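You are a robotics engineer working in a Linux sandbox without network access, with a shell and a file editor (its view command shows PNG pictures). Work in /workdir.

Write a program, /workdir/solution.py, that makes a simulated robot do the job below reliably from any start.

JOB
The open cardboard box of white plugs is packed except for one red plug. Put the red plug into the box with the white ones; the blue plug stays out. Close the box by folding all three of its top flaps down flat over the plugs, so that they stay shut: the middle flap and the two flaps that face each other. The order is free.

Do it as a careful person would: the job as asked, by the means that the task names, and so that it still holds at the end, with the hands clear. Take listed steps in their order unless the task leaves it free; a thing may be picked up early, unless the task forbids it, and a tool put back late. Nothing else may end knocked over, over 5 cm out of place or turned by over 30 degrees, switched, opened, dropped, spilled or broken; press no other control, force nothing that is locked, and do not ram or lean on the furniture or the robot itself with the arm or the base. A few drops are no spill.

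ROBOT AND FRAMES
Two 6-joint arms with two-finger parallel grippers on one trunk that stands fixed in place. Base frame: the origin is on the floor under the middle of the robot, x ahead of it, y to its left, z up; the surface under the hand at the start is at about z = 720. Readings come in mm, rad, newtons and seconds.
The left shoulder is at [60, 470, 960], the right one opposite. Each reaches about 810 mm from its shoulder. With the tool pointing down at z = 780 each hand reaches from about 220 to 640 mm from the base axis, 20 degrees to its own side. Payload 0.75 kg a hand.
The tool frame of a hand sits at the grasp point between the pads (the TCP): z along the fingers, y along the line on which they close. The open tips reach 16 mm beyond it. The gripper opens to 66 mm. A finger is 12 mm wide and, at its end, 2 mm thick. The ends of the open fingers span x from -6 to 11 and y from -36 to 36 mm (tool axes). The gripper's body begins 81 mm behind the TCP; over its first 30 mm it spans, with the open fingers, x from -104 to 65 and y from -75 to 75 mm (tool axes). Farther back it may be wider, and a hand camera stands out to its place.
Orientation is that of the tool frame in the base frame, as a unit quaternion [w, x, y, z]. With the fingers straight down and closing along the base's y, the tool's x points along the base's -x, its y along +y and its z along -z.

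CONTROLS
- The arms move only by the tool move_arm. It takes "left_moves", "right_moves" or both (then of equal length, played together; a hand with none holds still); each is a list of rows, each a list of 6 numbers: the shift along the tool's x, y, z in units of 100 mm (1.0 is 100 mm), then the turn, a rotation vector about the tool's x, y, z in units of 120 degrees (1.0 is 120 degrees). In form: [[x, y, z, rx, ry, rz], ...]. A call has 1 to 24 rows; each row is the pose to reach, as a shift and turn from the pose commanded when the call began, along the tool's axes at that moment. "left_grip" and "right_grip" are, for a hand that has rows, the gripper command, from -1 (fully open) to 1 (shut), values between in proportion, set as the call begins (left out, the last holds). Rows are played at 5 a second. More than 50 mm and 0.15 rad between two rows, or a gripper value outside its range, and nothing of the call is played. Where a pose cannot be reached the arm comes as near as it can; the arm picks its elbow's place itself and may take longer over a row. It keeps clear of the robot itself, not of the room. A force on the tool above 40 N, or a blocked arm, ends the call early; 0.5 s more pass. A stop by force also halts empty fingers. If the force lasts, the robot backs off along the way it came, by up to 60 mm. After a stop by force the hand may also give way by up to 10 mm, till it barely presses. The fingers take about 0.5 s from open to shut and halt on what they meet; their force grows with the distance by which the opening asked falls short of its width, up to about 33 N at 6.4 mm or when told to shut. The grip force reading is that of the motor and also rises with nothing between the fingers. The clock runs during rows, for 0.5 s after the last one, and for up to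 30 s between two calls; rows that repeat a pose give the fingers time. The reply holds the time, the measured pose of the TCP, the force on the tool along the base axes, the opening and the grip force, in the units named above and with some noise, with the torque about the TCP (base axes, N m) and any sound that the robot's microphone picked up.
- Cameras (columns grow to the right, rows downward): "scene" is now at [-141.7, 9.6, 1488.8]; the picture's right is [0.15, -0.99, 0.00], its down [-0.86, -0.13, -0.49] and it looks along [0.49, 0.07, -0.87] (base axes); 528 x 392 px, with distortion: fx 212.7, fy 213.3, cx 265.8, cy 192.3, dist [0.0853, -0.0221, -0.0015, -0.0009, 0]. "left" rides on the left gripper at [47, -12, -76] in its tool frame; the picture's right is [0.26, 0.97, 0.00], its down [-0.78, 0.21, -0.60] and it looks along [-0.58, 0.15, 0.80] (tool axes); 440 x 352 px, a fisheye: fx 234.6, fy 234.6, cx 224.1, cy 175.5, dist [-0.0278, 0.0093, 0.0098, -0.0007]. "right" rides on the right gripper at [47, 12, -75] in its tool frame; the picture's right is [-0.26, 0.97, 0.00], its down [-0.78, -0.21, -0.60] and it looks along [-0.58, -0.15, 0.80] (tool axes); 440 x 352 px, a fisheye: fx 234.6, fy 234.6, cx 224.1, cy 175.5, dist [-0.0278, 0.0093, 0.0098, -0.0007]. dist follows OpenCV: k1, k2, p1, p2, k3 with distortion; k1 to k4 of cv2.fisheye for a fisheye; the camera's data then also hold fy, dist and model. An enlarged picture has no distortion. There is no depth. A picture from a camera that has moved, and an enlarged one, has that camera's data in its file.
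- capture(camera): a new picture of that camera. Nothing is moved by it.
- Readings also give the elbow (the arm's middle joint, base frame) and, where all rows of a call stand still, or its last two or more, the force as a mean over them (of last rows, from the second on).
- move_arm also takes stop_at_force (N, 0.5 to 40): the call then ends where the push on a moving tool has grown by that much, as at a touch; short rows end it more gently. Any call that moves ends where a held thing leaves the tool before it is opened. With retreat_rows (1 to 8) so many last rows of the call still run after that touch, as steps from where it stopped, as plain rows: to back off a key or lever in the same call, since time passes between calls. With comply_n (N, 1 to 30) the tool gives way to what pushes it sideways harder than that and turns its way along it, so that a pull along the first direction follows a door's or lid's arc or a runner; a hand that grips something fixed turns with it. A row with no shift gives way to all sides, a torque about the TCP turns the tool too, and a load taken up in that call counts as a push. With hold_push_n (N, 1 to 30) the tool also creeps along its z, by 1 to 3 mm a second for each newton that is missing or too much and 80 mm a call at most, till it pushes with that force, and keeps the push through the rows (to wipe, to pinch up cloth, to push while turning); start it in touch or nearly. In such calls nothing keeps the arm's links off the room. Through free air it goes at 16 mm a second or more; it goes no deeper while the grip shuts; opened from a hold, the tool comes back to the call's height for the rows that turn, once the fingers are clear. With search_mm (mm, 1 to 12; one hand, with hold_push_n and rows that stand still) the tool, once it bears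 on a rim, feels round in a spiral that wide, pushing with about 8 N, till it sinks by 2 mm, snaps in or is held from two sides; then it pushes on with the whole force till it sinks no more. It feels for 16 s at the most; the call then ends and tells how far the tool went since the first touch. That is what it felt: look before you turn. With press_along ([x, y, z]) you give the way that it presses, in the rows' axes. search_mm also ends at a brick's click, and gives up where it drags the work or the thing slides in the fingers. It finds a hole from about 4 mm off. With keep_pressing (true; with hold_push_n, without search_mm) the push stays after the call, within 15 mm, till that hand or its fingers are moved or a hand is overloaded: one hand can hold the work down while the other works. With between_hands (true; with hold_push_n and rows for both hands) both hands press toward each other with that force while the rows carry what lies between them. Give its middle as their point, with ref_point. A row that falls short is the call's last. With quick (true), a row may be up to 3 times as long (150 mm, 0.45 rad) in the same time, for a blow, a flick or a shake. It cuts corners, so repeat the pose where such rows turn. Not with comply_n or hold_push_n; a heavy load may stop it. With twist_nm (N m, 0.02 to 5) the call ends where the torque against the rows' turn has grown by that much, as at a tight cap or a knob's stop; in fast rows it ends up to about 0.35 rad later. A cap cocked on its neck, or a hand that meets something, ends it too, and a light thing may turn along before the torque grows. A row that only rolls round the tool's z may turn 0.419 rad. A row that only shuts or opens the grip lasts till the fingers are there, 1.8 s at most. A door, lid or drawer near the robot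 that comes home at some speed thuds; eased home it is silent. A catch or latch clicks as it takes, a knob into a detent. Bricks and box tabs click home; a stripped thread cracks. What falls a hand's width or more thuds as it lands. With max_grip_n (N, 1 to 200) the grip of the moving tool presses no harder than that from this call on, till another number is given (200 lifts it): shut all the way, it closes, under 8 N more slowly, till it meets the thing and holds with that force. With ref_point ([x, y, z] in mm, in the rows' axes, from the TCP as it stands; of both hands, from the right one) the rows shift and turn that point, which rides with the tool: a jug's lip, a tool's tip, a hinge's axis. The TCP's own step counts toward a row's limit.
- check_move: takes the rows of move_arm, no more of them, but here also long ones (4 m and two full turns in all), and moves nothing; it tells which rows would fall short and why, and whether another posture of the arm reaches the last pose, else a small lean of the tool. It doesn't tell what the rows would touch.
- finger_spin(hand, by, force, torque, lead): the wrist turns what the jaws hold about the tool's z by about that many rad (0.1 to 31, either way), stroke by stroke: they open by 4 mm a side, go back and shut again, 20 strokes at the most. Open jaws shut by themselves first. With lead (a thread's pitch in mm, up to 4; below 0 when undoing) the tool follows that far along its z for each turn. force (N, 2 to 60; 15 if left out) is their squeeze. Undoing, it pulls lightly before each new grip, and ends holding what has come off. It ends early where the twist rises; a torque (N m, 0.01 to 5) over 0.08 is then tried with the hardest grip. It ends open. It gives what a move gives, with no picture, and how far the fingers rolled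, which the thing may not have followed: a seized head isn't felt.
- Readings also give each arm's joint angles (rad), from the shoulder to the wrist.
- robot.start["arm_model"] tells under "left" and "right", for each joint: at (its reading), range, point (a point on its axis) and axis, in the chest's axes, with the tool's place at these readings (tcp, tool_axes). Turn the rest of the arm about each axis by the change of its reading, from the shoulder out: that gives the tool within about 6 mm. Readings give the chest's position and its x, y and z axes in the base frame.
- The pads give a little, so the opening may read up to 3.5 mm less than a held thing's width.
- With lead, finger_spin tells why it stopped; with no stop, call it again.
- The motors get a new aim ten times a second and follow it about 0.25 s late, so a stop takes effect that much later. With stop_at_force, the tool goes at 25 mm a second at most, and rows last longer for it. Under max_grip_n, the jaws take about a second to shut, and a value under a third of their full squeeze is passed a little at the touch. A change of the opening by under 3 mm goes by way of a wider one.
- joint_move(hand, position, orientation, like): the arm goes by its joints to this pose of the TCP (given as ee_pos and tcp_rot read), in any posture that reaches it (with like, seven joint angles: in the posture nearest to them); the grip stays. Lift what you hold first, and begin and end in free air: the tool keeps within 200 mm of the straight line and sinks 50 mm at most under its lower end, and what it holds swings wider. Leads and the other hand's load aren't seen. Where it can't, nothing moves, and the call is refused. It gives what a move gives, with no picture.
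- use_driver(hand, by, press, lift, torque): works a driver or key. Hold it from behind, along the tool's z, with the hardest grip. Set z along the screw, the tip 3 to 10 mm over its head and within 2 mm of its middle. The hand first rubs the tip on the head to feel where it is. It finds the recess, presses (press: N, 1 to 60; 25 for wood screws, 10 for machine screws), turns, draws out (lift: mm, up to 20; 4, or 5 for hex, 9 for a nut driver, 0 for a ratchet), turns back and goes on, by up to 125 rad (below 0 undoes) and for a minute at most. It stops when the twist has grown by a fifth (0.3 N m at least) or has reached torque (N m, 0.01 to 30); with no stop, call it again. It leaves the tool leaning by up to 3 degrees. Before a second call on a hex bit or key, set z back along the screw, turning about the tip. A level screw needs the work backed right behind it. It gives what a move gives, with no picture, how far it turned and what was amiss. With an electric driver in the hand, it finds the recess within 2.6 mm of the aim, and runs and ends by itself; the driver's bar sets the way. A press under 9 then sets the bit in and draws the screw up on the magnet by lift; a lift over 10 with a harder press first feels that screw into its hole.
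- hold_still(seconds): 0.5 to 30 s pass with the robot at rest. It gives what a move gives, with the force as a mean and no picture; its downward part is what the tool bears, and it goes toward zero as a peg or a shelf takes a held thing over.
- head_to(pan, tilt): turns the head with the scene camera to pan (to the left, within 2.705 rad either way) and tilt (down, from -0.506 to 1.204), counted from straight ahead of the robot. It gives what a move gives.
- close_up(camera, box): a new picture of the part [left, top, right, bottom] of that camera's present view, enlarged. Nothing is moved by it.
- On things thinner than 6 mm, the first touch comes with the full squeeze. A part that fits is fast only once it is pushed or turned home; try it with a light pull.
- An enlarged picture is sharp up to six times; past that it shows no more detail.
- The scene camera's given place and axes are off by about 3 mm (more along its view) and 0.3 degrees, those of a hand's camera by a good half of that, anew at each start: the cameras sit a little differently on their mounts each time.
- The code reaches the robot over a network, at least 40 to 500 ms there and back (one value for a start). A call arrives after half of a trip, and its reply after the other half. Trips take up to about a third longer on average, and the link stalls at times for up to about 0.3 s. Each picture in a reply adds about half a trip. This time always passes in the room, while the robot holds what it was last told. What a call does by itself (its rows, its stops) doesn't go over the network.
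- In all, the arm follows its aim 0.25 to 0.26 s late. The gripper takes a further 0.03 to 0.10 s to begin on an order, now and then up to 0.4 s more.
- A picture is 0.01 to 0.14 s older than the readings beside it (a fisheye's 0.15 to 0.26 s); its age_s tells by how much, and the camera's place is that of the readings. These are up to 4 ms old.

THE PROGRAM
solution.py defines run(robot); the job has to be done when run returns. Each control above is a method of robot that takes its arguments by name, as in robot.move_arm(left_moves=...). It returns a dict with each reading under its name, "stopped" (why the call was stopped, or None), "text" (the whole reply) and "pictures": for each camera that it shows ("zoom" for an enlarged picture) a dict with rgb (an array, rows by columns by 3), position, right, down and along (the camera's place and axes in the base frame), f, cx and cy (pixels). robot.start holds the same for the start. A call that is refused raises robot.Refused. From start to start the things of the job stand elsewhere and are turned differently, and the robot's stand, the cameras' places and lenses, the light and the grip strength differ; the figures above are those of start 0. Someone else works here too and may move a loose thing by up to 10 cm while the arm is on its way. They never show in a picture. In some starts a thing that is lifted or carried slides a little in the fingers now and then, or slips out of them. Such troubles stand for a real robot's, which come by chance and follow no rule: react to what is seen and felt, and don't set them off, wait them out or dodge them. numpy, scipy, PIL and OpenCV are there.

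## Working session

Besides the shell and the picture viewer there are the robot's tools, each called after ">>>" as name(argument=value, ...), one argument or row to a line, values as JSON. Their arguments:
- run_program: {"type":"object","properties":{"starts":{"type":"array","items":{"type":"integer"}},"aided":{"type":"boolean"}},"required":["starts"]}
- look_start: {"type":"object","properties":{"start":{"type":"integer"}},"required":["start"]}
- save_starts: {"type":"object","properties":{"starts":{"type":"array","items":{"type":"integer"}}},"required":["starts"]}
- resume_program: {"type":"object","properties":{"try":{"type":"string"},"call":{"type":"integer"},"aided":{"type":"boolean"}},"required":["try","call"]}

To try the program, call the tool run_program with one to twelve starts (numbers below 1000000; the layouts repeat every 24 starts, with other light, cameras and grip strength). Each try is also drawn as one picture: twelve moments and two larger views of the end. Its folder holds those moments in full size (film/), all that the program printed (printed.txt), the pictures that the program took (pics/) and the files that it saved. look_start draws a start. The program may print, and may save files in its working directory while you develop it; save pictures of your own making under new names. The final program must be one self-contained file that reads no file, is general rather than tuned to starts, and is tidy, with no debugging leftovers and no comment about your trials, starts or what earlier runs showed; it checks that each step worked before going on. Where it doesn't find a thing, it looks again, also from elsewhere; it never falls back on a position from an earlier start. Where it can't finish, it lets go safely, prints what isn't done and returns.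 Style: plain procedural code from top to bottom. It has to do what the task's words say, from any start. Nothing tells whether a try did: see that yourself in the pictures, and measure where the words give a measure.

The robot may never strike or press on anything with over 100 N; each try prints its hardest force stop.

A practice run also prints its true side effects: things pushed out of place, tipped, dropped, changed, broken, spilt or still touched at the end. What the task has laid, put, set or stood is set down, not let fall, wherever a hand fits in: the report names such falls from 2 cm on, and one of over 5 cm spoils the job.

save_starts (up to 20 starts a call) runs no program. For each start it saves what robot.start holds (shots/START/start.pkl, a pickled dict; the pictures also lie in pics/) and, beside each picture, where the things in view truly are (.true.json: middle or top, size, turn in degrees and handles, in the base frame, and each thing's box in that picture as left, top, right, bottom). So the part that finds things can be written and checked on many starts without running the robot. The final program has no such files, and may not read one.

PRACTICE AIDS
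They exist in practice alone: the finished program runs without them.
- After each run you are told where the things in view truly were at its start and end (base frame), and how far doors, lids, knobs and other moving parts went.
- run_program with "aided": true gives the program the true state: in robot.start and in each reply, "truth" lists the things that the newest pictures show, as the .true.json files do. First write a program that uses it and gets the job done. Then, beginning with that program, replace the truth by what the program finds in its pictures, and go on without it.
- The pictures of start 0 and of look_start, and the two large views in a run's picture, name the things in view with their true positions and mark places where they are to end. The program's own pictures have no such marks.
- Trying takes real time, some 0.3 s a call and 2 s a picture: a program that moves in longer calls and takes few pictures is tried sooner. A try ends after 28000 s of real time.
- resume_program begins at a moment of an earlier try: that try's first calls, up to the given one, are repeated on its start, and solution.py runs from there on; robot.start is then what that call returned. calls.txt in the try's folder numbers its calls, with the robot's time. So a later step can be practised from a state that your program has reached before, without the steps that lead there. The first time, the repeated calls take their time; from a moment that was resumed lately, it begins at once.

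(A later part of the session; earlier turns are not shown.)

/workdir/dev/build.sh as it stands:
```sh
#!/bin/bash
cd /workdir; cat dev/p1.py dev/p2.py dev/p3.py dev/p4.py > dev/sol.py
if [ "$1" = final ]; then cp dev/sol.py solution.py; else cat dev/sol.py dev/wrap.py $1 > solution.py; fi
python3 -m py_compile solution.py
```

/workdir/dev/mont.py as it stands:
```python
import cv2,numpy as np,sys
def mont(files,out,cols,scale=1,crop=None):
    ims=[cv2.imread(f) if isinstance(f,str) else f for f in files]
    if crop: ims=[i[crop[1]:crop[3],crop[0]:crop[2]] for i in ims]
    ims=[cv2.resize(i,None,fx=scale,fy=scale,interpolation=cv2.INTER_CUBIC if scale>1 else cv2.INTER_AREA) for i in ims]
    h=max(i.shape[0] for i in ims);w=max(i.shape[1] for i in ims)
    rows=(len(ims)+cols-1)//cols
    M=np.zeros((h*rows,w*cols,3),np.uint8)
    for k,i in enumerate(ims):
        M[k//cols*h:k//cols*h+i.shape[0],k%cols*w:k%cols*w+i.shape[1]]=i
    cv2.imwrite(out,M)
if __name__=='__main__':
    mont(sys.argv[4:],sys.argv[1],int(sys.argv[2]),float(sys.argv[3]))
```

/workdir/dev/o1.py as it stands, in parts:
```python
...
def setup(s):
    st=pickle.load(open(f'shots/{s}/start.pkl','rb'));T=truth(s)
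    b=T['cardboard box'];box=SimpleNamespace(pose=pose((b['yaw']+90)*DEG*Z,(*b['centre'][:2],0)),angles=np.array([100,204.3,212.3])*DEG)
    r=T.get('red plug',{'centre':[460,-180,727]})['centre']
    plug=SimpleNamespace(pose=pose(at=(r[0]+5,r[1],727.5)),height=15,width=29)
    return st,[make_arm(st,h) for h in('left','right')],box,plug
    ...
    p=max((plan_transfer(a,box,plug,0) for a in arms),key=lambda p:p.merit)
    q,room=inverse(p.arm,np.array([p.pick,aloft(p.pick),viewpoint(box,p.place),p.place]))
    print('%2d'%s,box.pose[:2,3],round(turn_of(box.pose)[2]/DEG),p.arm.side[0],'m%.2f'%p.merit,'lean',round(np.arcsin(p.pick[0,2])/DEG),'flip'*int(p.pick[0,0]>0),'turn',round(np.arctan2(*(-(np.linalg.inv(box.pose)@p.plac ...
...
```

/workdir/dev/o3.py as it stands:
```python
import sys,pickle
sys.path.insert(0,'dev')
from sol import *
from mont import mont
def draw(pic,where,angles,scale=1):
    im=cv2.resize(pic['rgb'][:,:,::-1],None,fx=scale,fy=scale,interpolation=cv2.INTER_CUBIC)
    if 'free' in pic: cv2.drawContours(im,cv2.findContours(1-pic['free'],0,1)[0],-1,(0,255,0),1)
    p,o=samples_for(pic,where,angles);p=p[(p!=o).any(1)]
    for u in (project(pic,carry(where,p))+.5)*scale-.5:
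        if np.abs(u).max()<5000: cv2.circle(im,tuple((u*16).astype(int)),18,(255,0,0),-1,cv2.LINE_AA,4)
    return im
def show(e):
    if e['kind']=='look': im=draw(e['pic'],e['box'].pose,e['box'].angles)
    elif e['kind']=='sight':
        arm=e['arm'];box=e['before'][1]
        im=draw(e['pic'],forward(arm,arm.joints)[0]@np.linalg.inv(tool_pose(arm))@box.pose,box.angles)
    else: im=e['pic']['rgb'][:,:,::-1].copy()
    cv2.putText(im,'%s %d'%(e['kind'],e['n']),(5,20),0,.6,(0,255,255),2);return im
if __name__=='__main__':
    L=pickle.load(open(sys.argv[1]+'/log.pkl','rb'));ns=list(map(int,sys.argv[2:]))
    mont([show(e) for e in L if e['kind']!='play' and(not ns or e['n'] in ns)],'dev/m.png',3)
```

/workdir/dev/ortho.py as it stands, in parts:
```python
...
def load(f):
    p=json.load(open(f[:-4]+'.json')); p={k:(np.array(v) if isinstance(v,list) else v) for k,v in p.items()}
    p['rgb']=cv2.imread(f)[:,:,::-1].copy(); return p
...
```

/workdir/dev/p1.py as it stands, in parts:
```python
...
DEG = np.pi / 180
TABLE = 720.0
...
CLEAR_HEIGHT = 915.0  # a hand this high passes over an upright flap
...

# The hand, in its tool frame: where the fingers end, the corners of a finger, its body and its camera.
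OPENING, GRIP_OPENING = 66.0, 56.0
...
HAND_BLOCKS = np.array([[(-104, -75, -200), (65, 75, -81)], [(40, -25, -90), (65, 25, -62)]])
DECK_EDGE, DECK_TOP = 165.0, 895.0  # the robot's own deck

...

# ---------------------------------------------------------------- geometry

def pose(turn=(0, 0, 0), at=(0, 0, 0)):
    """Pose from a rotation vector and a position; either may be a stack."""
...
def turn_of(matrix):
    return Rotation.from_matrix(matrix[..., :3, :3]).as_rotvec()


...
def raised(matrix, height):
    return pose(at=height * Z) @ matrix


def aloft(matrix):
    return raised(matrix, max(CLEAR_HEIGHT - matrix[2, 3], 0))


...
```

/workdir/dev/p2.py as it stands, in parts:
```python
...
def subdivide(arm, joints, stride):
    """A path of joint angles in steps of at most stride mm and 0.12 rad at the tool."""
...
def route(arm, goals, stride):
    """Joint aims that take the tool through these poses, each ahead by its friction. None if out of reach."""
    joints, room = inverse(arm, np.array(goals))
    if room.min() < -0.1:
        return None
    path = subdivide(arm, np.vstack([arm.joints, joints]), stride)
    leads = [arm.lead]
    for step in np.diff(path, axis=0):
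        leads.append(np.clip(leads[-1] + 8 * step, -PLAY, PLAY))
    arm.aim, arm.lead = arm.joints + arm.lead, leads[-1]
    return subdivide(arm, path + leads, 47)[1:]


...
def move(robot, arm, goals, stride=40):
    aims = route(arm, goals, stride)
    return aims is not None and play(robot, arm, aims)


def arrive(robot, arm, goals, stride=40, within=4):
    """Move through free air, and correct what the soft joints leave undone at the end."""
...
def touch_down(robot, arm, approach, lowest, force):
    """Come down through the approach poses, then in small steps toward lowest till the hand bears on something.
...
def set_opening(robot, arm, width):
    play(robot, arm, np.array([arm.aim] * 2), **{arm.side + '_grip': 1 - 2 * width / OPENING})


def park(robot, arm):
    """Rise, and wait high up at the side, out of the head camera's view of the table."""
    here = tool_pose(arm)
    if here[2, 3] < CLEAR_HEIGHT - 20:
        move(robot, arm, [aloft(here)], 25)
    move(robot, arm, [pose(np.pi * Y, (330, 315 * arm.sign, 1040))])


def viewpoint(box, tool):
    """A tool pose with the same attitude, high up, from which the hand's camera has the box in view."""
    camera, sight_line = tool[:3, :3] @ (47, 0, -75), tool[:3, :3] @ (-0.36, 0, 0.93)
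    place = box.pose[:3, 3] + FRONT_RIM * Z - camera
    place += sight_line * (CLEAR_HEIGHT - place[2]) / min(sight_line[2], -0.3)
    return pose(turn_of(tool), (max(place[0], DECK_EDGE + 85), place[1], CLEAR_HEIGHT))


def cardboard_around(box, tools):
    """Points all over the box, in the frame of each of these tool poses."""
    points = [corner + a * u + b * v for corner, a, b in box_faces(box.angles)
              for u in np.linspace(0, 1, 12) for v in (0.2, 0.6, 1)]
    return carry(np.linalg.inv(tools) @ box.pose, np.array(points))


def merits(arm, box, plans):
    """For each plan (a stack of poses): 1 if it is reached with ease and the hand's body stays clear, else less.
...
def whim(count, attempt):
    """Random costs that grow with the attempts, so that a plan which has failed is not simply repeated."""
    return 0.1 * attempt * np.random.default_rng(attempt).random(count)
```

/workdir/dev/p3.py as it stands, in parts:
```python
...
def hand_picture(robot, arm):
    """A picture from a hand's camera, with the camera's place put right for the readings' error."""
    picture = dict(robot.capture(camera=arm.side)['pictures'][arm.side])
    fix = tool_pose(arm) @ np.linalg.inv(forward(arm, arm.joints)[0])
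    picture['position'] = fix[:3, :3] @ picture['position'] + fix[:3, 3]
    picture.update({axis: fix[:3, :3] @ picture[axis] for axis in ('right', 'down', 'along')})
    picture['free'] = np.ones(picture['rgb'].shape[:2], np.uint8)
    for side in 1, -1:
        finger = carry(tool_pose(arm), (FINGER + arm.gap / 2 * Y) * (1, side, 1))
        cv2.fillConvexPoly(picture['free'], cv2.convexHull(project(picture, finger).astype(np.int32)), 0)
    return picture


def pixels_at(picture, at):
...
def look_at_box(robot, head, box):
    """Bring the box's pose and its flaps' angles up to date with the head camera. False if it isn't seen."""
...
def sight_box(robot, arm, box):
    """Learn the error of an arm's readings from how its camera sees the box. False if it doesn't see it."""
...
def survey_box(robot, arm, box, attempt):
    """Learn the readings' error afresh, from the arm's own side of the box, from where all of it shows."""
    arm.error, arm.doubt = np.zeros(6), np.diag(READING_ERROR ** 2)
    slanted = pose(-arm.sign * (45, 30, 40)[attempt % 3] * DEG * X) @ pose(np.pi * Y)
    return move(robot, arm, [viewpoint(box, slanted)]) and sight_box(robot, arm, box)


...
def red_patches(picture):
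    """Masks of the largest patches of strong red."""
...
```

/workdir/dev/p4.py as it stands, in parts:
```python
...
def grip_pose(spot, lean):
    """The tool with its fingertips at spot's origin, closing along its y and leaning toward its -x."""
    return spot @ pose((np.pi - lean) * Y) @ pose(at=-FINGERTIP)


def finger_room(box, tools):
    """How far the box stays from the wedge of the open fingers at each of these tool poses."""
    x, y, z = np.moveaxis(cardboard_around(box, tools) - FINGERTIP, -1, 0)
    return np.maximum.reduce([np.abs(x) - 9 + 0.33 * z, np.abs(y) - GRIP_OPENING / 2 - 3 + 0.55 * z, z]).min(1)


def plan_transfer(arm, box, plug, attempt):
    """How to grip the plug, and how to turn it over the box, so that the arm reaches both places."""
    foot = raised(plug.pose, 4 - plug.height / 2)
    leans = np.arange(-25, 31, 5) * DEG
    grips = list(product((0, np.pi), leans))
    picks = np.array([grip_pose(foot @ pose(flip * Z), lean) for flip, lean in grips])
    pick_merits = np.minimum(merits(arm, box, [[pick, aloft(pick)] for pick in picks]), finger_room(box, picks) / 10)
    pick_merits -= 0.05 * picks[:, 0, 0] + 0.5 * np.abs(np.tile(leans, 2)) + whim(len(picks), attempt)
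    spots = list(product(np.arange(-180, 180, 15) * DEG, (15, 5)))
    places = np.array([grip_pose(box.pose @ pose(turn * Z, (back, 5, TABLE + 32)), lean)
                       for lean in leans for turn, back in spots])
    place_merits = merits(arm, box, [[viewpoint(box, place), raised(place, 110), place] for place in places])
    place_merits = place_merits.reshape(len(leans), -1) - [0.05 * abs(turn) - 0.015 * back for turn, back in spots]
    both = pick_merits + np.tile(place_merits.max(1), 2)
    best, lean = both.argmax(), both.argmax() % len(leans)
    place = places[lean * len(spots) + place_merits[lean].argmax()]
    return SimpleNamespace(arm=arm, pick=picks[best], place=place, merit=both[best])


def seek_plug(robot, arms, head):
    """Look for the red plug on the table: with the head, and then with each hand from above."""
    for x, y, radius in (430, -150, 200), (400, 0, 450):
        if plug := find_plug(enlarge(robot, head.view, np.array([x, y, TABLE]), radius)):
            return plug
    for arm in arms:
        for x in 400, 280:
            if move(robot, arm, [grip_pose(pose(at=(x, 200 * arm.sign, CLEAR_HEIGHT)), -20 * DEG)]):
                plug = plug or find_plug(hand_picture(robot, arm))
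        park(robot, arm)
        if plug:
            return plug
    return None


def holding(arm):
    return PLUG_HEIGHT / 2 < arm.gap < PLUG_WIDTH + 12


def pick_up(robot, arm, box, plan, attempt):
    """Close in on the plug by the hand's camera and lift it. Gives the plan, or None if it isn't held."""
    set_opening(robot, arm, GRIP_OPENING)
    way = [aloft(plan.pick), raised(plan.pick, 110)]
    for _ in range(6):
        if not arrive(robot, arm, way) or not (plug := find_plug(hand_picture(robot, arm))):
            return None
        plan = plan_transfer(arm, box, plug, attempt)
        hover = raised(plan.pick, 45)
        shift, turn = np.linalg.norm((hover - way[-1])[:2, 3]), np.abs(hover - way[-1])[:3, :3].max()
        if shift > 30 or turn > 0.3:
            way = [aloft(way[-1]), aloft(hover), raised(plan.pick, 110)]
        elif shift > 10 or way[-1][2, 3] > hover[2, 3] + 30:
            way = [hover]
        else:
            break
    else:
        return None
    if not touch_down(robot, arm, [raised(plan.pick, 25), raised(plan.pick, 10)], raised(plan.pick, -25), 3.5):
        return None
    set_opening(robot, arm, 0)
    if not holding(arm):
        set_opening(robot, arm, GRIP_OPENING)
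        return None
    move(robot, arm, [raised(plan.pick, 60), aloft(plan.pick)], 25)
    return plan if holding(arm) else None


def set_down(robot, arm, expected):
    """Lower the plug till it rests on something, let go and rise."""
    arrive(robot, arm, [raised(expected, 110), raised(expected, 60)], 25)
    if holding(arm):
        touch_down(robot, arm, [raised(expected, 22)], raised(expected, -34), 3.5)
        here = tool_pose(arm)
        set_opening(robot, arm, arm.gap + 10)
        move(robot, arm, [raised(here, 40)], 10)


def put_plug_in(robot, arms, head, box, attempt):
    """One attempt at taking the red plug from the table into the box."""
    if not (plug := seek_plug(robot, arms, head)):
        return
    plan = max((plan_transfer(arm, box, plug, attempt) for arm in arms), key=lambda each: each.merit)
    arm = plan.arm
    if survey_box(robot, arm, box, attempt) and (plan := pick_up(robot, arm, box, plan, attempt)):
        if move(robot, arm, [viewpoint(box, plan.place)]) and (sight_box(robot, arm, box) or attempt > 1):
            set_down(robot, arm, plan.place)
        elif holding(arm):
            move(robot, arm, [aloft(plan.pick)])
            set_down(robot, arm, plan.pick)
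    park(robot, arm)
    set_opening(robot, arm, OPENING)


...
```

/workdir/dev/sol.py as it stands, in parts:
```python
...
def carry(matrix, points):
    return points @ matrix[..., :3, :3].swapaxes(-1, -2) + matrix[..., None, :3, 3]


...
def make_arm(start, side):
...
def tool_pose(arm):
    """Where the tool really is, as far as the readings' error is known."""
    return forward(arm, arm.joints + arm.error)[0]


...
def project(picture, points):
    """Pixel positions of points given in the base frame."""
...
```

```bash
cd /workdir && sed -n 1,40p runs/012_start69/trace.txt | cut -c1-190; echo; sed -n 1,6p runs/012_start63/trace.txt | cut -c1-190; grep -n "t6[0-9]\]\|t7[0-2]\]" runs/012_start65/trace.txt | cut -c1-200; python3 dev/o3.py runs/012_start63 $(grep SIGHT runs/012_start63/trace.txt | head -9 | sed 's/^\[\([0-9]*\) .*/\1/')
```

```text
[1 t2]    move left True to [ 330.  315. 1040.] miss [-0.1 -1.9 -0.4] [-0.9  0.  -0.2] F [11.6, -7.9, 5.4] gap 66.0 
[2 t4]    move right True to [ 330. -315. 1040.] miss [-0.9 -1.7  0.3] [ 0.3 -0.4 -0.1] F [10.6, 7.8, 5.2] gap 66.0 
[6 t5] LOOK True match 0.57 [273.9  19.9] -0.3 [102. 206. 213.] TRUE box [285.0, 22.0] 0 flaps [100.0, 204.3, 212.3] red [410.0, -180.0, 727.0] y-90.0 t90
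[6 t5] INBOX False
[7 t5] PLUG [ 402.4 -180.5  727.5] -6 h 15.0 match 0.78  [410.0, -180.0, 727.0] y-90.0 t90
[8 t14]    move right True to [ 250.  -108.1  915. ] miss [-0.3  0.8 -4.8] [-0.5  0.7  0.2] F [3.2, 0.4, 5.2] gap 66.0 
[9 t14] SIGHT right True [65. 65. 65. 65.] err [-0.7 -1.7  1.2  3.3  0.2 -0.1] tip moved [ 0.9 -2.7  9.1] total [ 0.9 -2.7  9.1]
[10 t17]    grip 56 gap 55.9  [410.0, -180.0, 727.0] y-90.0 t90
[12 t25]    move right True to [ 402.8 -180.6  850.2] miss [-1.  -0.3 -0.2] [ 0.5  0.6 -0.2] F [2.7, 3.1, 3.8] gap 55.9 
[13 t25] PLUG [ 408.5 -179.4  727.5] 0 h 15.0 match 0.90  [410.0, -180.0, 727.0] y-90.0 t90
[15 t33]    move right True to [ 408.1 -179.4  850.2] miss [ 0.3  0.  -0.6] [-0.6 -0.1 -0.2] F [2.3, 2.3, 5.4] gap 55.9 
[16 t33] PLUG [ 410.3 -178.6  727.5] -3 h 15.0 match 0.91  [410.0, -180.0, 727.0] y-90.0 t90
[18 t42]    move right True to [ 410.6 -178.6  850.2] miss [ 0.1 -0.4 -0.7] [0.6 0.  0.3] F [3.7, 1.7, 4.7] gap 55.9 
[19 t42] PLUG [ 408.2 -179.4  727.5] -1 h 15.0 match 0.90  [410.0, -180.0, 727.0] y-90.0 t90
[21 t50]    move right True to [ 407.8 -179.4  850.2] miss [-2.  -1.5  1.9] [-0.8 -0.1 -0.2] F [2.6, 2.2, 6.0] gap 55.9 
[22 t50] PLUG [ 409.8 -178.7  727.5] 0 h 15.0 match 0.90  [410.0, -180.0, 727.0] y-90.0 t90
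[23 t52]    move right True to [ 409.5 -178.7  785.2] miss [ 1.4  0.9 -0.5] [0.1 0.2 0.6] F [1.6, 1.6, 4.0] gap 55.9 
[24 t52] PLUG [ 410.6 -178.6  727.5] -3 h 15.0 match 0.90  [410.0, -180.0, 727.0] y-90.0 t90
[26 t61]    move right True to [ 410.9 -178.6  850.2] miss [-0.1  0.1 -2.1] [ 0.5  0.2 -0.6] F [2.5, 1.9, 4.9] gap 55.9 
[27 t61] PLUG [ 407.7 -179.9  727.5] -1 h 15.0 match 0.90  [410.0, -180.0, 727.0] y-90.0 t90
[28 t63]    move right True to [ 410.8 -178.5  915. ] miss [ 1.  -0.8  3.1] [-0.3 -0.2 -0.1] F [-1.0, -0.5, -7.9] gap 55.9 
[30 t70]    move right True to [ 330. -315. 1040.] miss [-1.4 -0.7  1.9] [ 0.8 -0.6 -0. ] F [11.8, 7.8, 2.2] gap 55.9 
[31 t71]    grip 66 gap 66.0  [410.0, -180.0, 727.0] y-90.0 t90
[32 t71] LOOK True match 0.58 [273.9  19.9] -0.3 [102. 206. 213.] TRUE box [285.0, 22.0] 0 flaps [100.0, 204.3, 212.3] red [410.0, -180.0, 727.0] y-90.0 t90
[32 t71] INBOX False
[33 t71] PLUG [ 403.3 -181.8  727.5] -3 h 15.0 match 0.78  [410.0, -180.0, 727.0] y-90.0 t90
[34 t76]    move right True to [250. -54. 915.] miss [-3.4  0.4 -6.7] [-1.   0.4  0.5] F [1.4, 2.5, 5.8] gap 66.0 
[35 t76] SIGHT right True [65. 65. 65. 65.] err [-0.  -1.5  1.1  2.1  0.   0.9] tip moved [-5.  -1.9  6.8] total [-5.  -1.9  6.8]
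[36 t79]    grip 56 gap 55.9  [410.0, -180.0, 727.0] y-90.0 t90
[37 t82]    move right True to [ 403.  -181.7  850.2] miss [3.  0.2 0.5] [ 0.3 -0.1 -0.1] F [1.8, 2.0, 6.0] gap 55.9 
[38 t82] PLUG [ 411.3 -176.5  727.5] 0 h 15.0 match 0.90  [410.0, -180.0, 727.0] y-90.0 t90
[40 t91]    move right True to [ 411.7 -176.5  850.2] miss [-0.9  4.3  0.7] [0.7 0.3 0.7] F [2.6, 2.8, 5.5] gap 55.9 
[41 t92]       step z 848.7 lag -4.2 [ 412.2 -177.2] F [13.8, 10.9, -1.9]  [410.0, -180.0, 727.0] y-90.0 t90
[41 t92]    move right True to [ 411.7 -176.5  850.2] miss [ 0.5 -0.7 -1.5] [-0.6 -0.2 -0.2] F [13.8, 10.9, -1.9] gap 55.9 
[42 t92] PLUG [ 409.5 -180.9  727.5] -1 h 15.0 match 0.89  [410.0, -180.0, 727.0] y-90.0 t90
[44 t100]    move right True to [ 409.2 -180.9  850.2] miss [-0.6  1.   1.5] [-0.1 -0.   0.1] F [2.8, 1.7, 5.4] gap 55.9 
[45 t100] PLUG [ 410.  -177.1  727.5] -3 h 15.0 match 0.91  [410.0, -180.0, 727.0] y-90.0 t90
[47 t109]    move right True to [ 410.3 -177.1  850.2] miss [-1.  -2.2  0.3] [ 0.5  0.1 -0.3] F [2.4, 2.2, 5.4] gap 55.9 
[48 t109] PLUG [ 409.7 -180.   727.5] -3 h 15.0 match 0.90  [410.0, -180.0, 727.0] y-90.0 t90
[50 t117]    move right True to [ 409.4 -180.   850.2] miss [-1.3 -0.4 -1. ] [-0.3 -0.1  0.4] F [2.2, 1.6, 5.8] gap 55.9 

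[1 t2]    move left True to [ 330.  315. 1040.] miss [ 1.3 -0.7 -0.5] [-0.8  0.3 -0.3] F [12.8, -8.1, 4.7] gap 66.0 
[2 t4]    move right True to [ 330. -315. 1040.] miss [-1.3  2.2  1.1] [ 0.6 -0.   0.3] F [11.5, 7.4, 5.5] gap 66.0 
[6 t6] LOOK True match 0.57 [335.4 -11.3] 20.2 [105. 203. 208.] TRUE box [330.0, -13.0] 20 flaps [100.0, 204.3, 212.3] red [460.0, -230.0, 727.0] y-90.0 t90
[6 t6] INBOX False
[7 t6] PLUG [ 472.5 -229.8  734.5] -165 h 29.0 match 0.81  [460.0, -230.0, 727.0] y-90.0 t90
[8 t16]    move right True to [ 283.3 -139.3  915. ] miss [ 2.  -3.4 -6.1] [-0.9  0.3 -0.1] F [3.9, -0.7, 6.7] gap 66.0 
35:[37 t60]       step z 773.8 lag 13.4 [350.6  72.5] F [-3.4, -6.8, 4.7]  [361.0, 75.0, 768.0] y118.0 t89
36:[38 t61]       step z 769.5 lag 12.0 [350.1  71.5] F [-8.4, -18.2, 4.1]  [361.0, 74.0, 764.0] y118.0 t89
37:[39 t62]       step z 769.0 lag 14.4 [350.3  72. ] F [-12.1, -25.0, 5.7]  [361.0, 74.0, 763.0] y118.0 t89
38:[40 t63]       step z 769.1 lag 17.5 [350.7  72.9] F [-8.5, -19.4, 7.1]  [362.0, 75.0, 763.0] y118.0 t89
39:[41 t64]       step z 768.8 lag 20.1 [350.9  73.3] F [-14.6, -26.8, 10.6]  [362.0, 75.0, 763.0] y118.0 t89
40:[42 t65]       step z 768.9 lag 17.3 [352.2  73.1] F [-0.3, 0.5, 7.8]  [362.0, 76.0, 763.0] y118.0 t89
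41:[43 t67]    grip 37 gap 36.8  [364.0, 78.0, 761.0] y115.0 t88
42:[44 t68]    move right True to [352.2  73.1 808.9] miss [-2.3 -1.1 -5.3] [-0.5  0.9  0.3] F [-2.6, -6.1, -7.9] gap 36.8 TRUE box [341.0, 68.0] -17 flaps [100.0, 204.4, 212.4] red [367.0, 82.0, 760.
43:[44 t68]    move right False to [349.8  72.1 915. ] miss [   0.     0.  -111.4] [-0. -0. -0.] F [-2.6, -6.1, -7.9] gap 36.8 
44:[45 t72]    move right True to [ 330. -315. 1040.] miss [-4.2 -2.   4.5] [ 1.8 -0.6  0.4] F [12.1, 8.6, 4.0] gap 36.8 
```

View /workdir/dev/m.png

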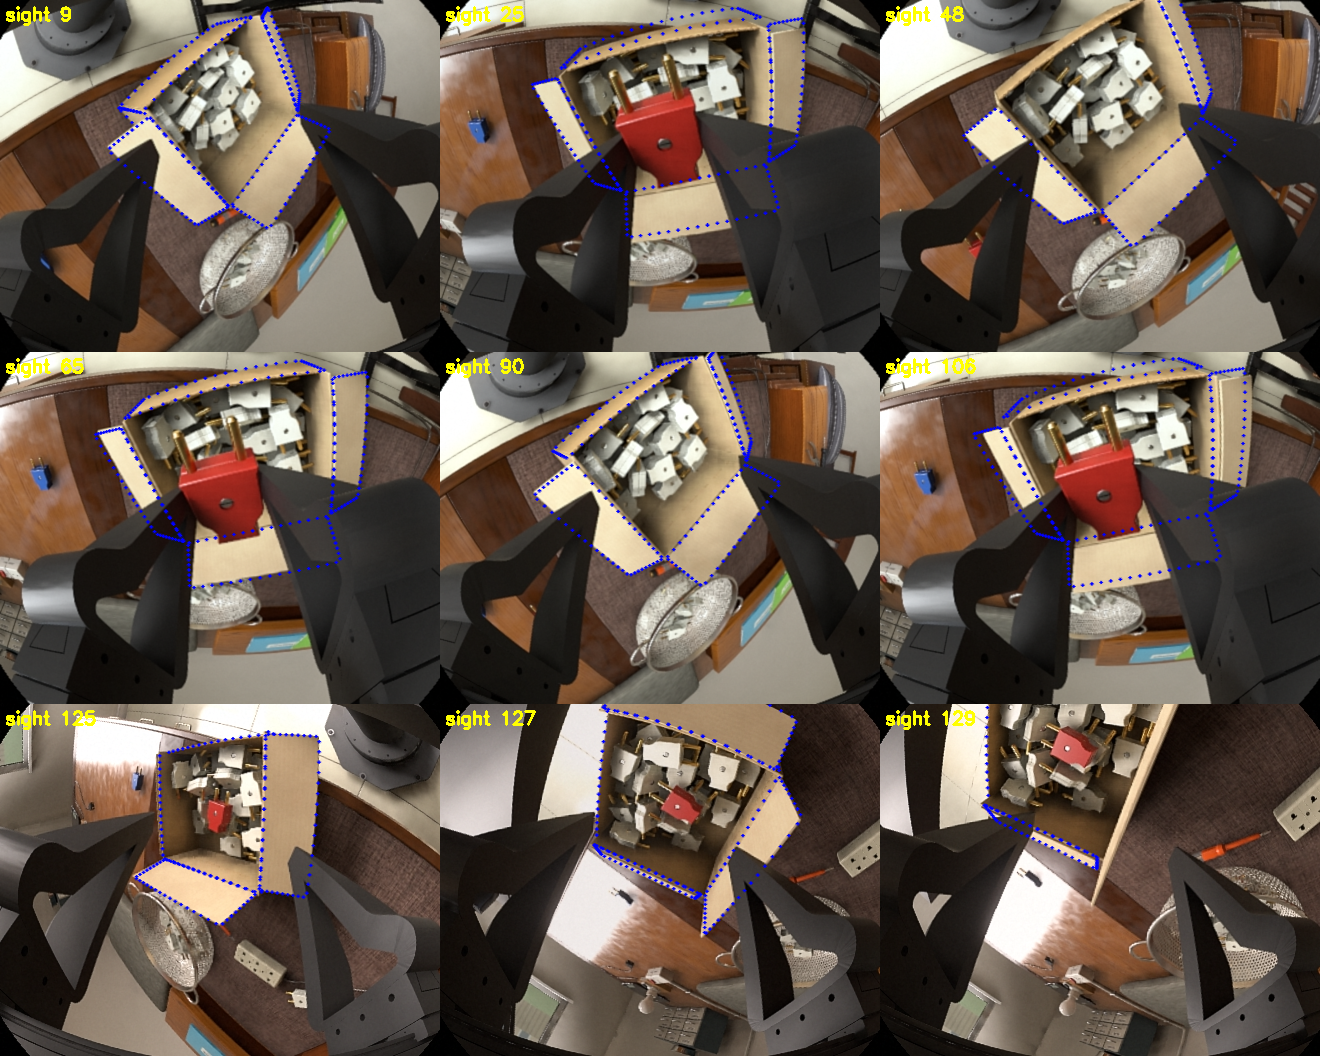

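```bash
cd /workdir && ls runs/012_start58/film runs/012_start58/pics | head -50; python3 -c "
import cv2,glob
f=sorted(glob.glob('runs/012_start58/film/*'))
print([cv2.imread(x).shape for x in f][:3])"
```

```text
runs/012_start58/film:
00_0s.png
01_12s.png
02_26s.png
03_43s.png
04_65s.png
05_83s.png
06_95s.png
07_117s.png
08_141s.png
09_165s.png
10_189s.png
11_215s.png

runs/012_start58/pics:
000_left.json
000_left.png
000_right.json
000_right.png
000_scene.json
000_scene.png
005_scene.json
005_scene.png
006_zoom.json
006_zoom.png
007_zoom.json
007_zoom.png
008_zoom.json
008_zoom.png
011_right.json
011_right.png
019_right.json
019_right.png
021_right.json
021_right.png
039_right.json
039_right.png
059_zoom.json
059_zoom.png
062_left.json
062_left.png
065_left.json
065_left.png
067_left.json
067_left.png
084_zoom.json
084_zoom.png
086_left.json
086_left.png
089_left.json
[(400, 640, 3), (400, 640, 3), (400, 640, 3)]
```

View /workdir/runs/012_start58/film.png

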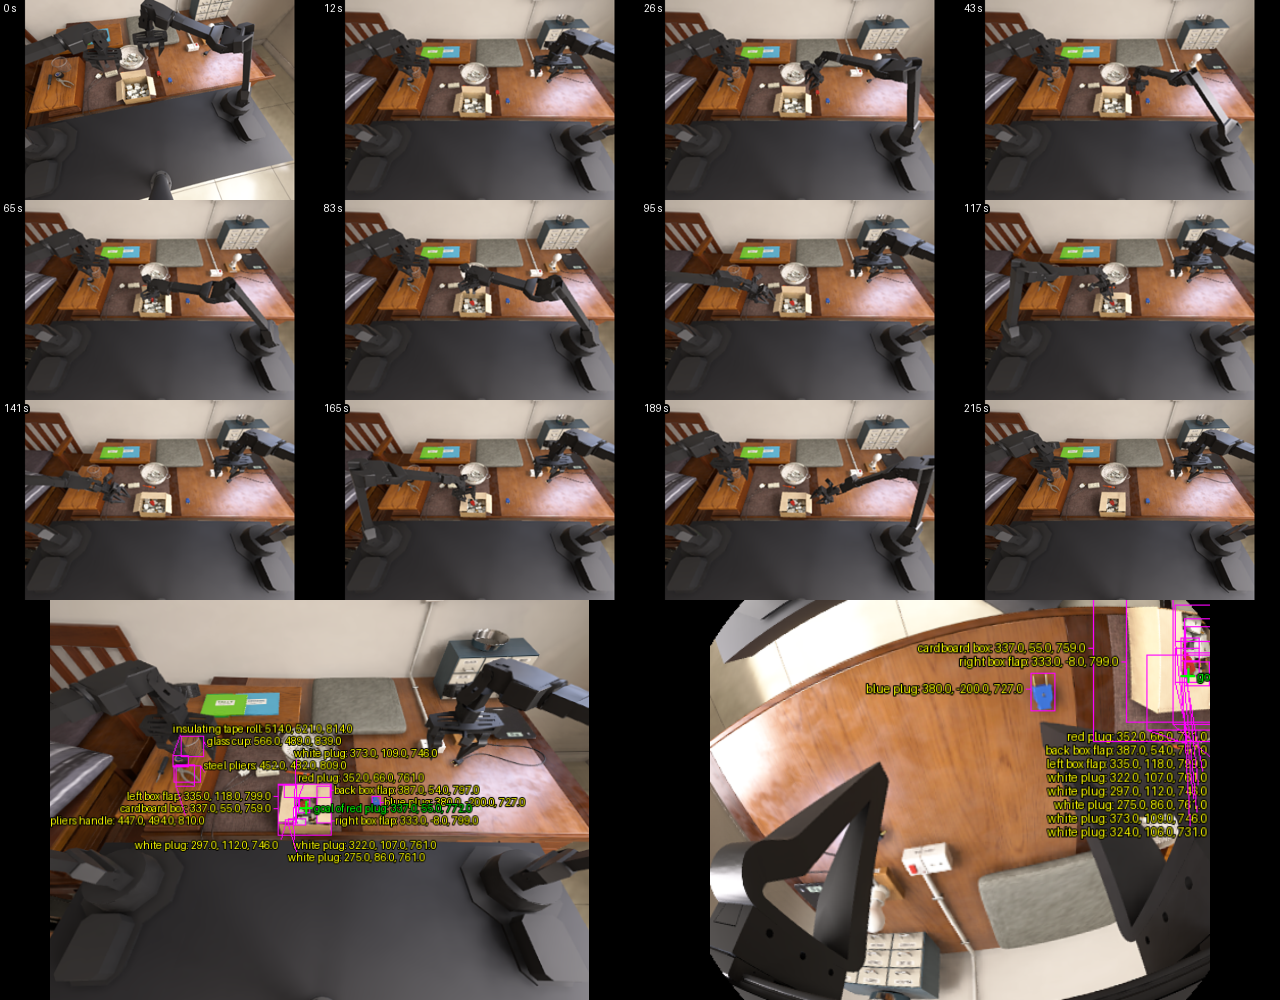

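```bash
cd /workdir && python3 - <<'E'
import sys,json,pickle
sys.path.insert(0,'dev')
from sol import *
ims=[]
for s,side in (0,'left'),(0,'right'),(5,'left'),(9,'right'):
    st=pickle.load(open(f'shots/{s}/start.pkl','rb'));p=st['pictures']['scene'];arm=make_arm(st,side);T=tool_pose(arm)
    im=cv2.resize((255*(p['rgb'][:,:,::-1]/255)**.55).astype(np.uint8),None,fx=5,fy=5,interpolation=cv2.INTER_CUBIC)
    for z in -81,-111:
        u=(project(p,carry(T,np.array([(-104,-75,z),(65,-75,z),(65,75,z),(-104,75,z)])))+.5)*5
        cv2.polylines(im,[u.astype(np.int32)],True,(0,255,0) if z==-81 else (0,0,255),1)
    c=((project(p,carry(T,np.array([(0,0,-81.)])))[0])*5).astype(int)
    ims.append(cv2.getRectSubPix(im,(640,560),(float(c[0]),float(c[1]))))
cv2.imwrite('dev/m.png',np.vstack([np.hstack(ims[:2]),np.hstack(ims[2:])]))
E
```

```text
(no output)
```

View /workdir/dev/m.png

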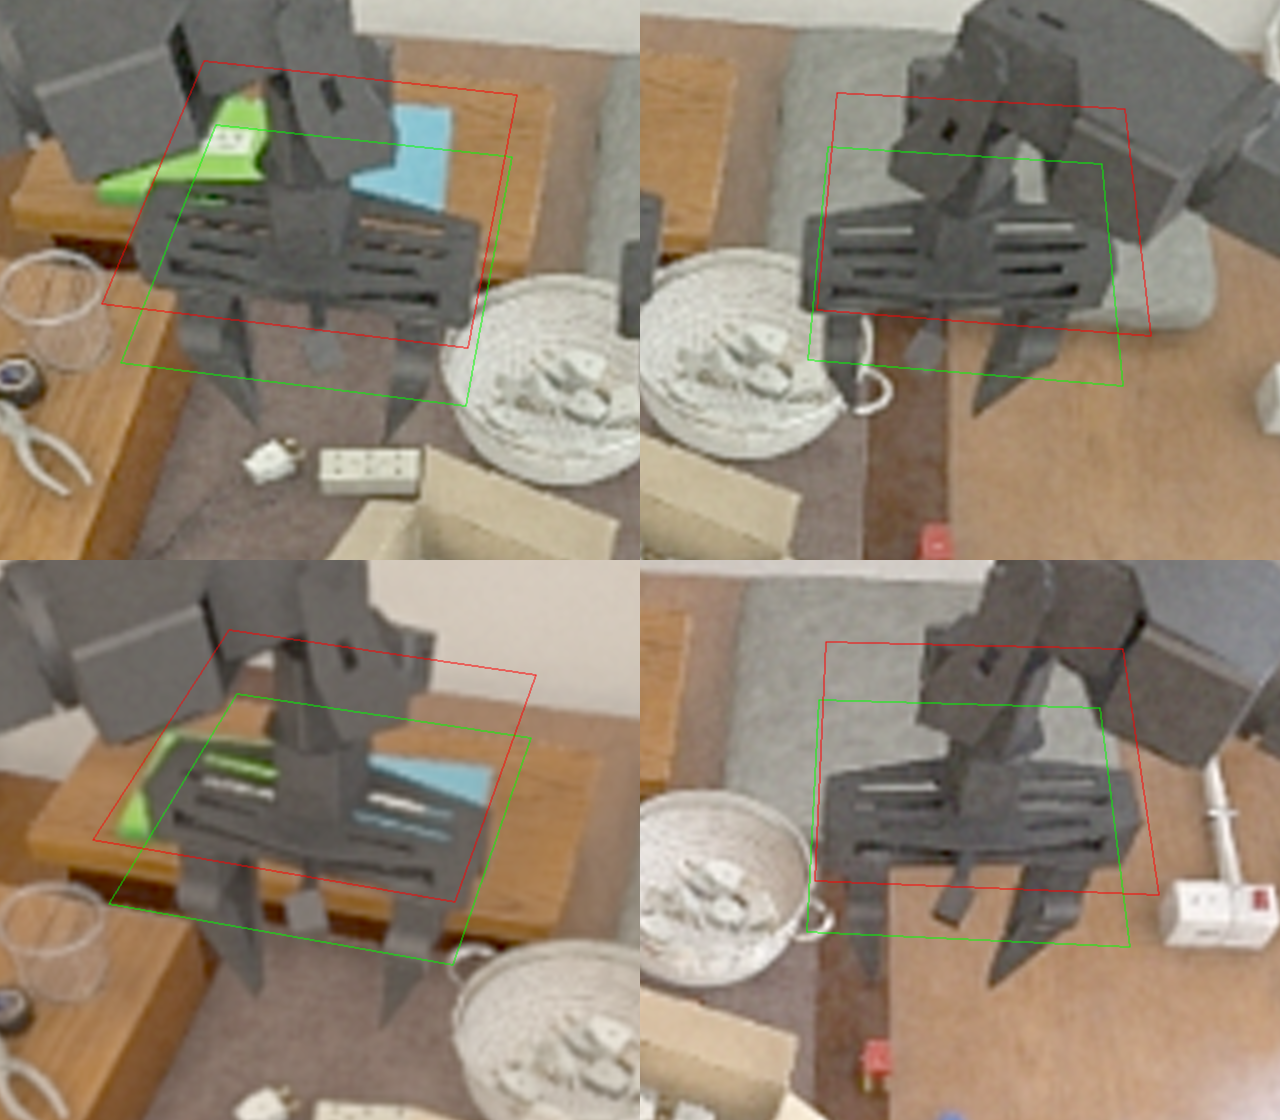

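```bash
cd /workdir && cat > dev/ed.py <<'E'
def sub(f,a,b):
    f='dev/%s.py'%f
    s=open(f).read(); assert s.count(a)==1,(f,a,s.count(a)); open(f,'w').write(s.replace(a,b))
def between(f,a,b,new):
    f='dev/%s.py'%f
    s=open(f).read(); i=s.index(a); j=s.index(b,i+1) if b else len(s); open(f,'w').write(s[:i]+new+s[j:])
E
python3 - <<'E'
import sys; sys.path.insert(0,'dev')
from ed import *
between('p1','# The hand, in its tool frame','DECK_EDGE,','''# The hand, in its tool frame: where the fingers end, the corners of a finger, and as blocks
# the fingers' rail, the spine across it, the camera and the wrist.
OPENING, GRIP_OPENING = 66.0, 56.0
FINGERTIP = np.array([2.5, 0, 16])
FINGER = np.array([*product((-8, 13), (-2, 5), [18]), *product((-30, 33), (-2, 42), [-50])])
HAND_BLOCKS = np.array([[(-42, -77, -125), (42, 77, -79)], [(-104, -35, -140), (65, 35, -81)],
                        [(40, -25, -90), (65, 25, -62)], [(-75, -65, -220), (65, 65, -140)]])
''')
between('p2','def park(','def viewpoint(','''def park(robot, arm):
    """Rise clear of the box, and wait high up at the side, out of the head camera's view of the table."""
    here = tool_pose(arm)
    if here[2, 3] < CLEAR_HEIGHT - 20:
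        for height in np.arange(CLEAR_HEIGHT - here[2, 3], 0, -15):
            if move(robot, arm, [raised(here, height)], 25):
                break
    move(robot, arm, [pose(np.pi * Y, (330, 315 * arm.sign, 1040))])


''')
sub('p2','''    return subdivide(arm, path + leads, 47)[1:]''','''    return subdivide(arm, path + leads, 47)[1:]''')
sub('p3','''        cv2.fillConvexPoly(picture['free'], cv2.convexHull(project(picture, finger).astype(np.int32)), 0)
''','''        cv2.fillConvexPoly(picture['free'], cv2.convexHull(project(picture, finger).astype(np.int32)), 0)
    for mask in red_patches(picture)[:1]:
        picture['free'][cv2.dilate(mask.astype(np.uint8), np.ones((13, 13))) > 0] = 0
''')
sub('p3','''"""A picture from a hand's camera, with the camera's place put right for the readings' error."""''',
'''"""A picture from a hand's camera, its place put right for the readings' error, fingers and plug masked."""''')
between('p4','def plan_transfer(','def seek_plug(','''def plan_transfer(arm, box, plug, attempt, rather=None):
    """How to grip the plug, and how to turn it over the box, so that the arm reaches both places.

    pick is in the base frame and place in the box's. Grips like that of the plan rather are preferred.
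    """
    foot = raised(plug.pose, 4 - plug.height / 2)
    leans = np.arange(-25, 31, 5) * DEG
    picks = np.array([grip_pose(foot @ pose(flip * Z), lean) for flip in (0, np.pi) for lean in leans])
    pick_merits = np.minimum(merits(arm, box, [[pick, aloft(pick)] for pick in picks]), finger_room(box, picks) / 10)
    pick_merits -= 0.05 * picks[:, 0, 0] + 0.5 * np.abs(np.tile(leans, 2)) + whim(len(picks), attempt)
    if rather:
        pick_merits -= 0.4 * np.linalg.norm(turn_of(picks @ np.linalg.inv(rather.pick)), axis=1)
    spots = list(product(np.arange(-180, 180, 15) * DEG, (15, 5)))
    places = np.array([[grip_pose(pose(turn * Z, (back, 5, TABLE + 32)), lean) for turn, back in spots] for lean in leans])
    ways = [[viewpoint(box, place), aloft(place), place] for place in box.pose @ places.reshape(-1, 4, 4)]
    place_merits = merits(arm, box, ways).reshape(len(leans), -1) - [0.05 * abs(turn) - 0.015 * back for turn, back in spots]
    both = pick_merits + np.tile(place_merits.max(1), 2)
    lean = both.argmax() % len(leans)
    return SimpleNamespace(arm=arm, pick=picks[both.argmax()], place=places[lean, place_merits[lean].argmax()],
                           merit=both.max())


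''')
sub('p4','plan = plan_transfer(arm, box, plug, attempt)\n        hover','plan = plan_transfer(arm, box, plug, attempt, plan)\n        hover')
between('p4','def put_plug_in(','# ------','''def bring_to_box(robot, arm, head, box, plan):
    """Carry the plug over the box. If the hand doesn't find the box there, the head looks where it has gone."""
    if move(robot, arm, [viewpoint(box, box.pose @ plan.place)]) and sight_box(robot, arm, box):
        return True
    if not (holding(arm) and move(robot, arm, [aloft(plan.pick)]) and look_at_box(robot, head, box)
            and move(robot, arm, [viewpoint(box, box.pose @ plan.place)])):
        return False
    sight_box(robot, arm, box)
    return True


def put_plug_in(robot, arms, head, box, attempt):
    """One attempt at taking the red plug from the table into the box."""
    if not (plug := seek_plug(robot, arms, head)):
        return
    plan = max((plan_transfer(arm, box, plug, attempt) for arm in arms), key=lambda each: each.merit)
    arm = plan.arm
    if survey_box(robot, arm, box, attempt) and (plan := pick_up(robot, arm, box, plan, attempt)):
        if not (bring_to_box(robot, arm, head, box, plan) and set_down(robot, arm, box.pose @ plan.place)):
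            set_down(robot, arm, plan.pick)
    park(robot, arm)
    set_opening(robot, arm, OPENING)


''')
between('p4','def set_down(','def bring_to_box(','''def set_down(robot, arm, expected):
    """Lower the plug till it rests on something, let go and rise. False if it didn't get there."""
    if not (holding(arm) and arrive(robot, arm, [aloft(expected), raised(expected, 60)], 25)):
        return False
    touch_down(robot, arm, [raised(expected, 22)], raised(expected, -34), 3.5)
    here = tool_pose(arm)
    set_opening(robot, arm, arm.gap + 10)
    move(robot, arm, [raised(here, 40)], 10)
    return True


''')
E
sed -i 's/^    q,room=inverse(p.arm/    p.place=box.pose@p.place;q,room=inverse(p.arm/; s/viewpoint(box,p.place),p.place/viewpoint(box,p.place),aloft(p.place),p.place/' dev/o1.py; dev/build.sh && python3 dev/o1.py | cut -d'|' -f1,2
```

```text
 0 [348.  59.] -19 r m1.91 lean 20  turn 45 r0.26 e0.88 u 15 fr24 0.8s | r -1 25 r0.35 e0.96 
 1 [341.  57.] 10 r m2.02 lean 20  turn 30 r0.29 e0.96 u 15 fr40 0.8s | l -1 -10 r0.45 e0.97 
 2 [336. 117.] -24 r m1.46 lean 25 flip turn -105 r0.20 e0.79 u 5 fr22 0.7s | l -1 -20 r0.39 e0.85 
 3 [336.  77.] -6 r m1.84 lean 20  turn 45 r0.24 e0.83 u 15 fr51 0.8s | l +1 -20 r0.44 e1.00 
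 4 [385.  43.] 3 r m1.92 lean 20  turn 45 r0.27 e0.90 u 15 fr29 0.7s | l +1 -25 r0.33 e0.83 
 5 [353.  99.] -11 r m1.62 lean 25  turn 45 r0.16 e0.68 u 15 fr20 0.7s | l -1 -20 r0.41 e0.90 
 6 [354.  84.] 2 r m1.74 lean 25  turn 30 r0.20 e0.79 u 15 fr17 0.7s | l -1 -15 r0.45 e0.99 
 7 [283.  87.] -1 r m1.72 lean 15  turn 30 r0.20 e0.68 u 15 fr24 0.7s | l -1 0 r0.50 e1.00 
 8 [370.  78.] -1 r m1.71 lean 25  turn 30 r0.18 e0.75 u 15 fr49 0.7s | l -1 -20 r0.40 e0.91 
 9 [326.  63.] -17 r m1.24 lean -10 flip turn 45 r0.17 e0.59 u 15 fr40 0.7s | r +1 20 r0.33 e0.88 
10 [334.  54.] -1 r m1.37 lean -10  turn -150 r0.19 e0.67 u 15 fr17 0.7s | l +1 -20 r0.44 e1.01 
11 [280.  75.] -2 r m1.89 lean 15  turn 30 r0.25 e0.82 u 15 fr56 0.7s | l -1 -5 r0.51 e1.06 
12 [387.  66.] 14 r m1.74 lean 25  turn 30 r0.23 e0.86 u 15 fr42 0.7s | l +1 -20 r0.45 e1.06 
13 [342.  73.] -13 r m1.11 lean -15  turn -135 r0.11 e0.60 u 15 fr38 0.8s | l +1 -25 r0.38 e0.89 
14 [359.  43.] 5 r m2.04 lean 20  turn 30 r0.30 e0.97 u 15 fr29 0.7s | l -1 -20 r0.41 e0.96 
15 [330. -13.] 20 r m2.14 lean 15  turn 0 r0.41 e1.23 u 15 fr38 0.8s | l +1 -15 r0.43 e1.02 
16 [383.  73.] 16 r m1.74 lean 25  turn 30 r0.21 e0.82 u 15 fr45 0.8s | l +1 -15 r0.45 e1.02 
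17 [341.  68.] -17 r m1.16 lean -15  turn -135 r0.11 e0.60 u 15 fr41 0.8s | r -1 25 r0.32 e0.90 
18 [385.  24.] 24 r m2.08 lean 20  turn 15 r0.31 e1.00 u 15 fr21 0.7s | l -1 -15 r0.39 e1.00 
19 [331.  71.] 4 r m1.92 lean 20  turn 45 r0.27 e0.92 u 15 fr90 0.8s | l -1 -10 r0.46 e0.98 
20 [364.  52.] 5 r m1.92 lean 20  turn 45 r0.28 e0.94 u 15 fr37 0.7s | l -1 -20 r0.41 e0.97 
21 [285.  22.] 0 r m2.14 lean 15  turn 0 r0.35 e1.05 u 15 fr11 0.8s | l +1 -15 r0.46 e1.02 
22 [322.   3.] 0 r m2.14 lean 15  turn 0 r0.33 e1.08 u 15 fr38 0.7s | l -1 -20 r0.36 e0.86 
23 [275.  57.] 1 r m1.98 lean 15  turn 15 r0.29 e0.91 u 15 fr42 0.7s | l +1 -5 r0.49 e1.01 
```

```bash
cd /workdir && python3 - <<'E'
import sys; sys.path.insert(0,'dev')
from o1 import *
np.set_printoptions(precision=0,suppress=True,linewidth=200)
for s in 7,9,10,13,17:
    st,arms,box,plug=setup(s);foot=raised(plug.pose,4-7.5)
    print(s,box.pose[:2,3],plug.pose[:2,3])
    for lean in 5,10,15,20,25:
        g=grip_pose(foot,lean*DEG)[None];c=cardboard_around(box,g)
        print('  ',lean,np.array([np.maximum(l-c,c-h).max(2).min() for l,h in HAND_BLOCKS]),finger_room(box,g))
E
```

```text
7 [283.  87.] [ 415. -130.]
   5 [29. 55. 65. 68.] [29.]
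   10 [29. 55. 65. 64.] [26.]
   15 [28. 55. 65. 58.] [24.]
   20 [23. 55. 65. 52.] [20.]
   25 [18. 55. 65. 42.] [17.]
9 [326.  63.] [ 465. -130.]
   5 [26. 32. 37. 23.] [9.]
   10 [15. 31. 32. 23.] [-4.]
   15 [11. 26. 26. 23.] [-14.]
   20 [11. 19. 26. 23.] [-24.]
   25 [11. 16. 26. 23.] [-25.]
10 [334.  54.] [ 465. -130.]
   5 [20. 38. 32. 35.] [-3.]
   10 [16. 31. 32. 35.] [-5.]
   15 [12. 23. 32. 35.] [-5.]
   20 [12. 22. 32. 35.] [-6.]
   25 [10. 22. 32. 33.] [-5.]
13 [342.  73.] [ 465. -130.]
   5 [25. 38. 39. 38.] [-1.]
   10 [19. 32. 39. 38.] [-3.]
   15 [18. 29. 39. 38.] [-4.]
   20 [13. 29. 39. 38.] [-5.]
   25 [ 9. 29. 39. 38.] [-5.]
17 [341.  68.] [ 465. -130.]
   5 [16. 36. 31. 28.] [-1.]
   10 [16. 30. 31. 28.] [-13.]
   15 [16. 25. 31. 28.] [-15.]
   20 [12. 21. 31. 28.] [-16.]
   25 [ 9. 21. 31. 28.] [-16.]
```

```bash
cd /workdir && python3 - <<'E'
import sys; sys.path.insert(0,'dev')
from ed import *
between('p4','def finger_room(','def plan_transfer(','''def finger_room(box, tools):
    """How far the box stays from the wedge of the open fingers at each of these tool poses."""
    x, y, z = np.moveaxis(cardboard_around(box, tools) - FINGERTIP, -1, 0)
    up = np.clip(-z, 0, 66)
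    return np.max([np.abs(x) - 9 - 0.33 * up, np.abs(y) - GRIP_OPENING / 2 - 3 - 0.56 * up, z, -z - 97], axis=0).min(1)


''')
E
dev/build.sh && python3 dev/o1.py | cut -d'|' -f1
```

```text
 0 [348.  59.] -19 r m1.91 lean 20  turn 45 r0.26 e0.88 u 15 fr34 0.9s 
 1 [341.  57.] 10 r m2.02 lean 20  turn 30 r0.29 e0.96 u 15 fr46 0.8s 
 2 [336. 117.] -24 r m1.46 lean 25 flip turn -105 r0.20 e0.79 u 5 fr48 0.8s 
 3 [336.  77.] -6 r m1.84 lean 20  turn 45 r0.24 e0.83 u 15 fr56 0.8s 
 4 [385.  43.] 3 r m1.92 lean 20  turn 45 r0.27 e0.90 u 15 fr32 0.8s 
 5 [353.  99.] -11 r m1.62 lean 25  turn 45 r0.16 e0.68 u 15 fr23 0.8s 
 6 [354.  84.] 2 r m1.74 lean 25  turn 30 r0.20 e0.79 u 15 fr22 0.8s 
 7 [283.  87.] -1 r m1.72 lean 15  turn 30 r0.20 e0.68 u 15 fr23 0.8s 
 8 [370.  78.] -1 r m1.71 lean 25  turn 30 r0.18 e0.75 u 15 fr64 0.8s 
 9 [326.  63.] -17 r m1.86 lean 20  turn 45 r0.28 e0.94 u 15 fr22 0.8s 
10 [334.  54.] -1 r m1.88 lean 15  turn 30 r0.24 e0.81 u 15 fr10 0.8s 
11 [280.  75.] -2 r m1.89 lean 15  turn 30 r0.25 e0.82 u 15 fr59 0.8s 
12 [387.  66.] 14 r m1.74 lean 25  turn 30 r0.23 e0.86 u 15 fr54 0.8s 
13 [342.  73.] -13 r m1.82 lean 20  turn 45 r0.23 e0.81 u 15 fr19 0.8s 
14 [359.  43.] 5 r m2.04 lean 20  turn 30 r0.30 e0.97 u 15 fr32 0.8s 
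15 [330. -13.] 20 r m2.14 lean 15  turn 0 r0.41 e1.23 u 15 fr38 0.8s 
16 [383.  73.] 16 r m1.74 lean 25  turn 30 r0.21 e0.82 u 15 fr59 0.8s 
17 [341.  68.] -17 r m1.86 lean 20  turn 45 r0.24 e0.84 u 15 fr21 0.8s 
18 [385.  24.] 24 r m2.08 lean 20  turn 15 r0.31 e1.00 u 15 fr24 0.8s 
19 [331.  71.] 4 r m1.92 lean 20  turn 45 r0.27 e0.92 u 15 fr105 0.8s 
20 [364.  52.] 5 r m1.92 lean 20  turn 45 r0.28 e0.94 u 15 fr43 0.8s 
21 [285.  22.] 0 r m2.14 lean 15  turn 0 r0.35 e1.05 u 15 fr11 0.8s 
22 [322.   3.] 0 r m2.14 lean 15  turn 0 r0.33 e1.08 u 15 fr39 0.8s 
23 [275.  57.] 1 r m1.98 lean 15  turn 15 r0.29 e0.91 u 15 fr44 0.8s 
```

```bash
cd /workdir && sed -i 's/\[(-75, -65, -220), (65, 65, -140)\]/[(-70, -55, -220), (50, 55, -150)]/; s/\[(-104, -35, -140)/[(-104, -35, -150)/' dev/p1.py && dev/build.sh && python3 dev/o1.py | cut -d'|' -f1 | sed -n '8p;12p;24p'
```

```text
 7 [283.  87.] -1 r m1.92 lean 20  turn 45 r0.29 e0.95 u 15 fr22 0.8s 
11 [280.  75.] -2 r m2.02 lean 20  turn 30 r0.29 e0.96 u 15 fr59 0.8s 
23 [275.  57.] 1 r m2.12 lean 15  turn 30 r0.32 e1.00 u 15 fr44 0.8s 
```

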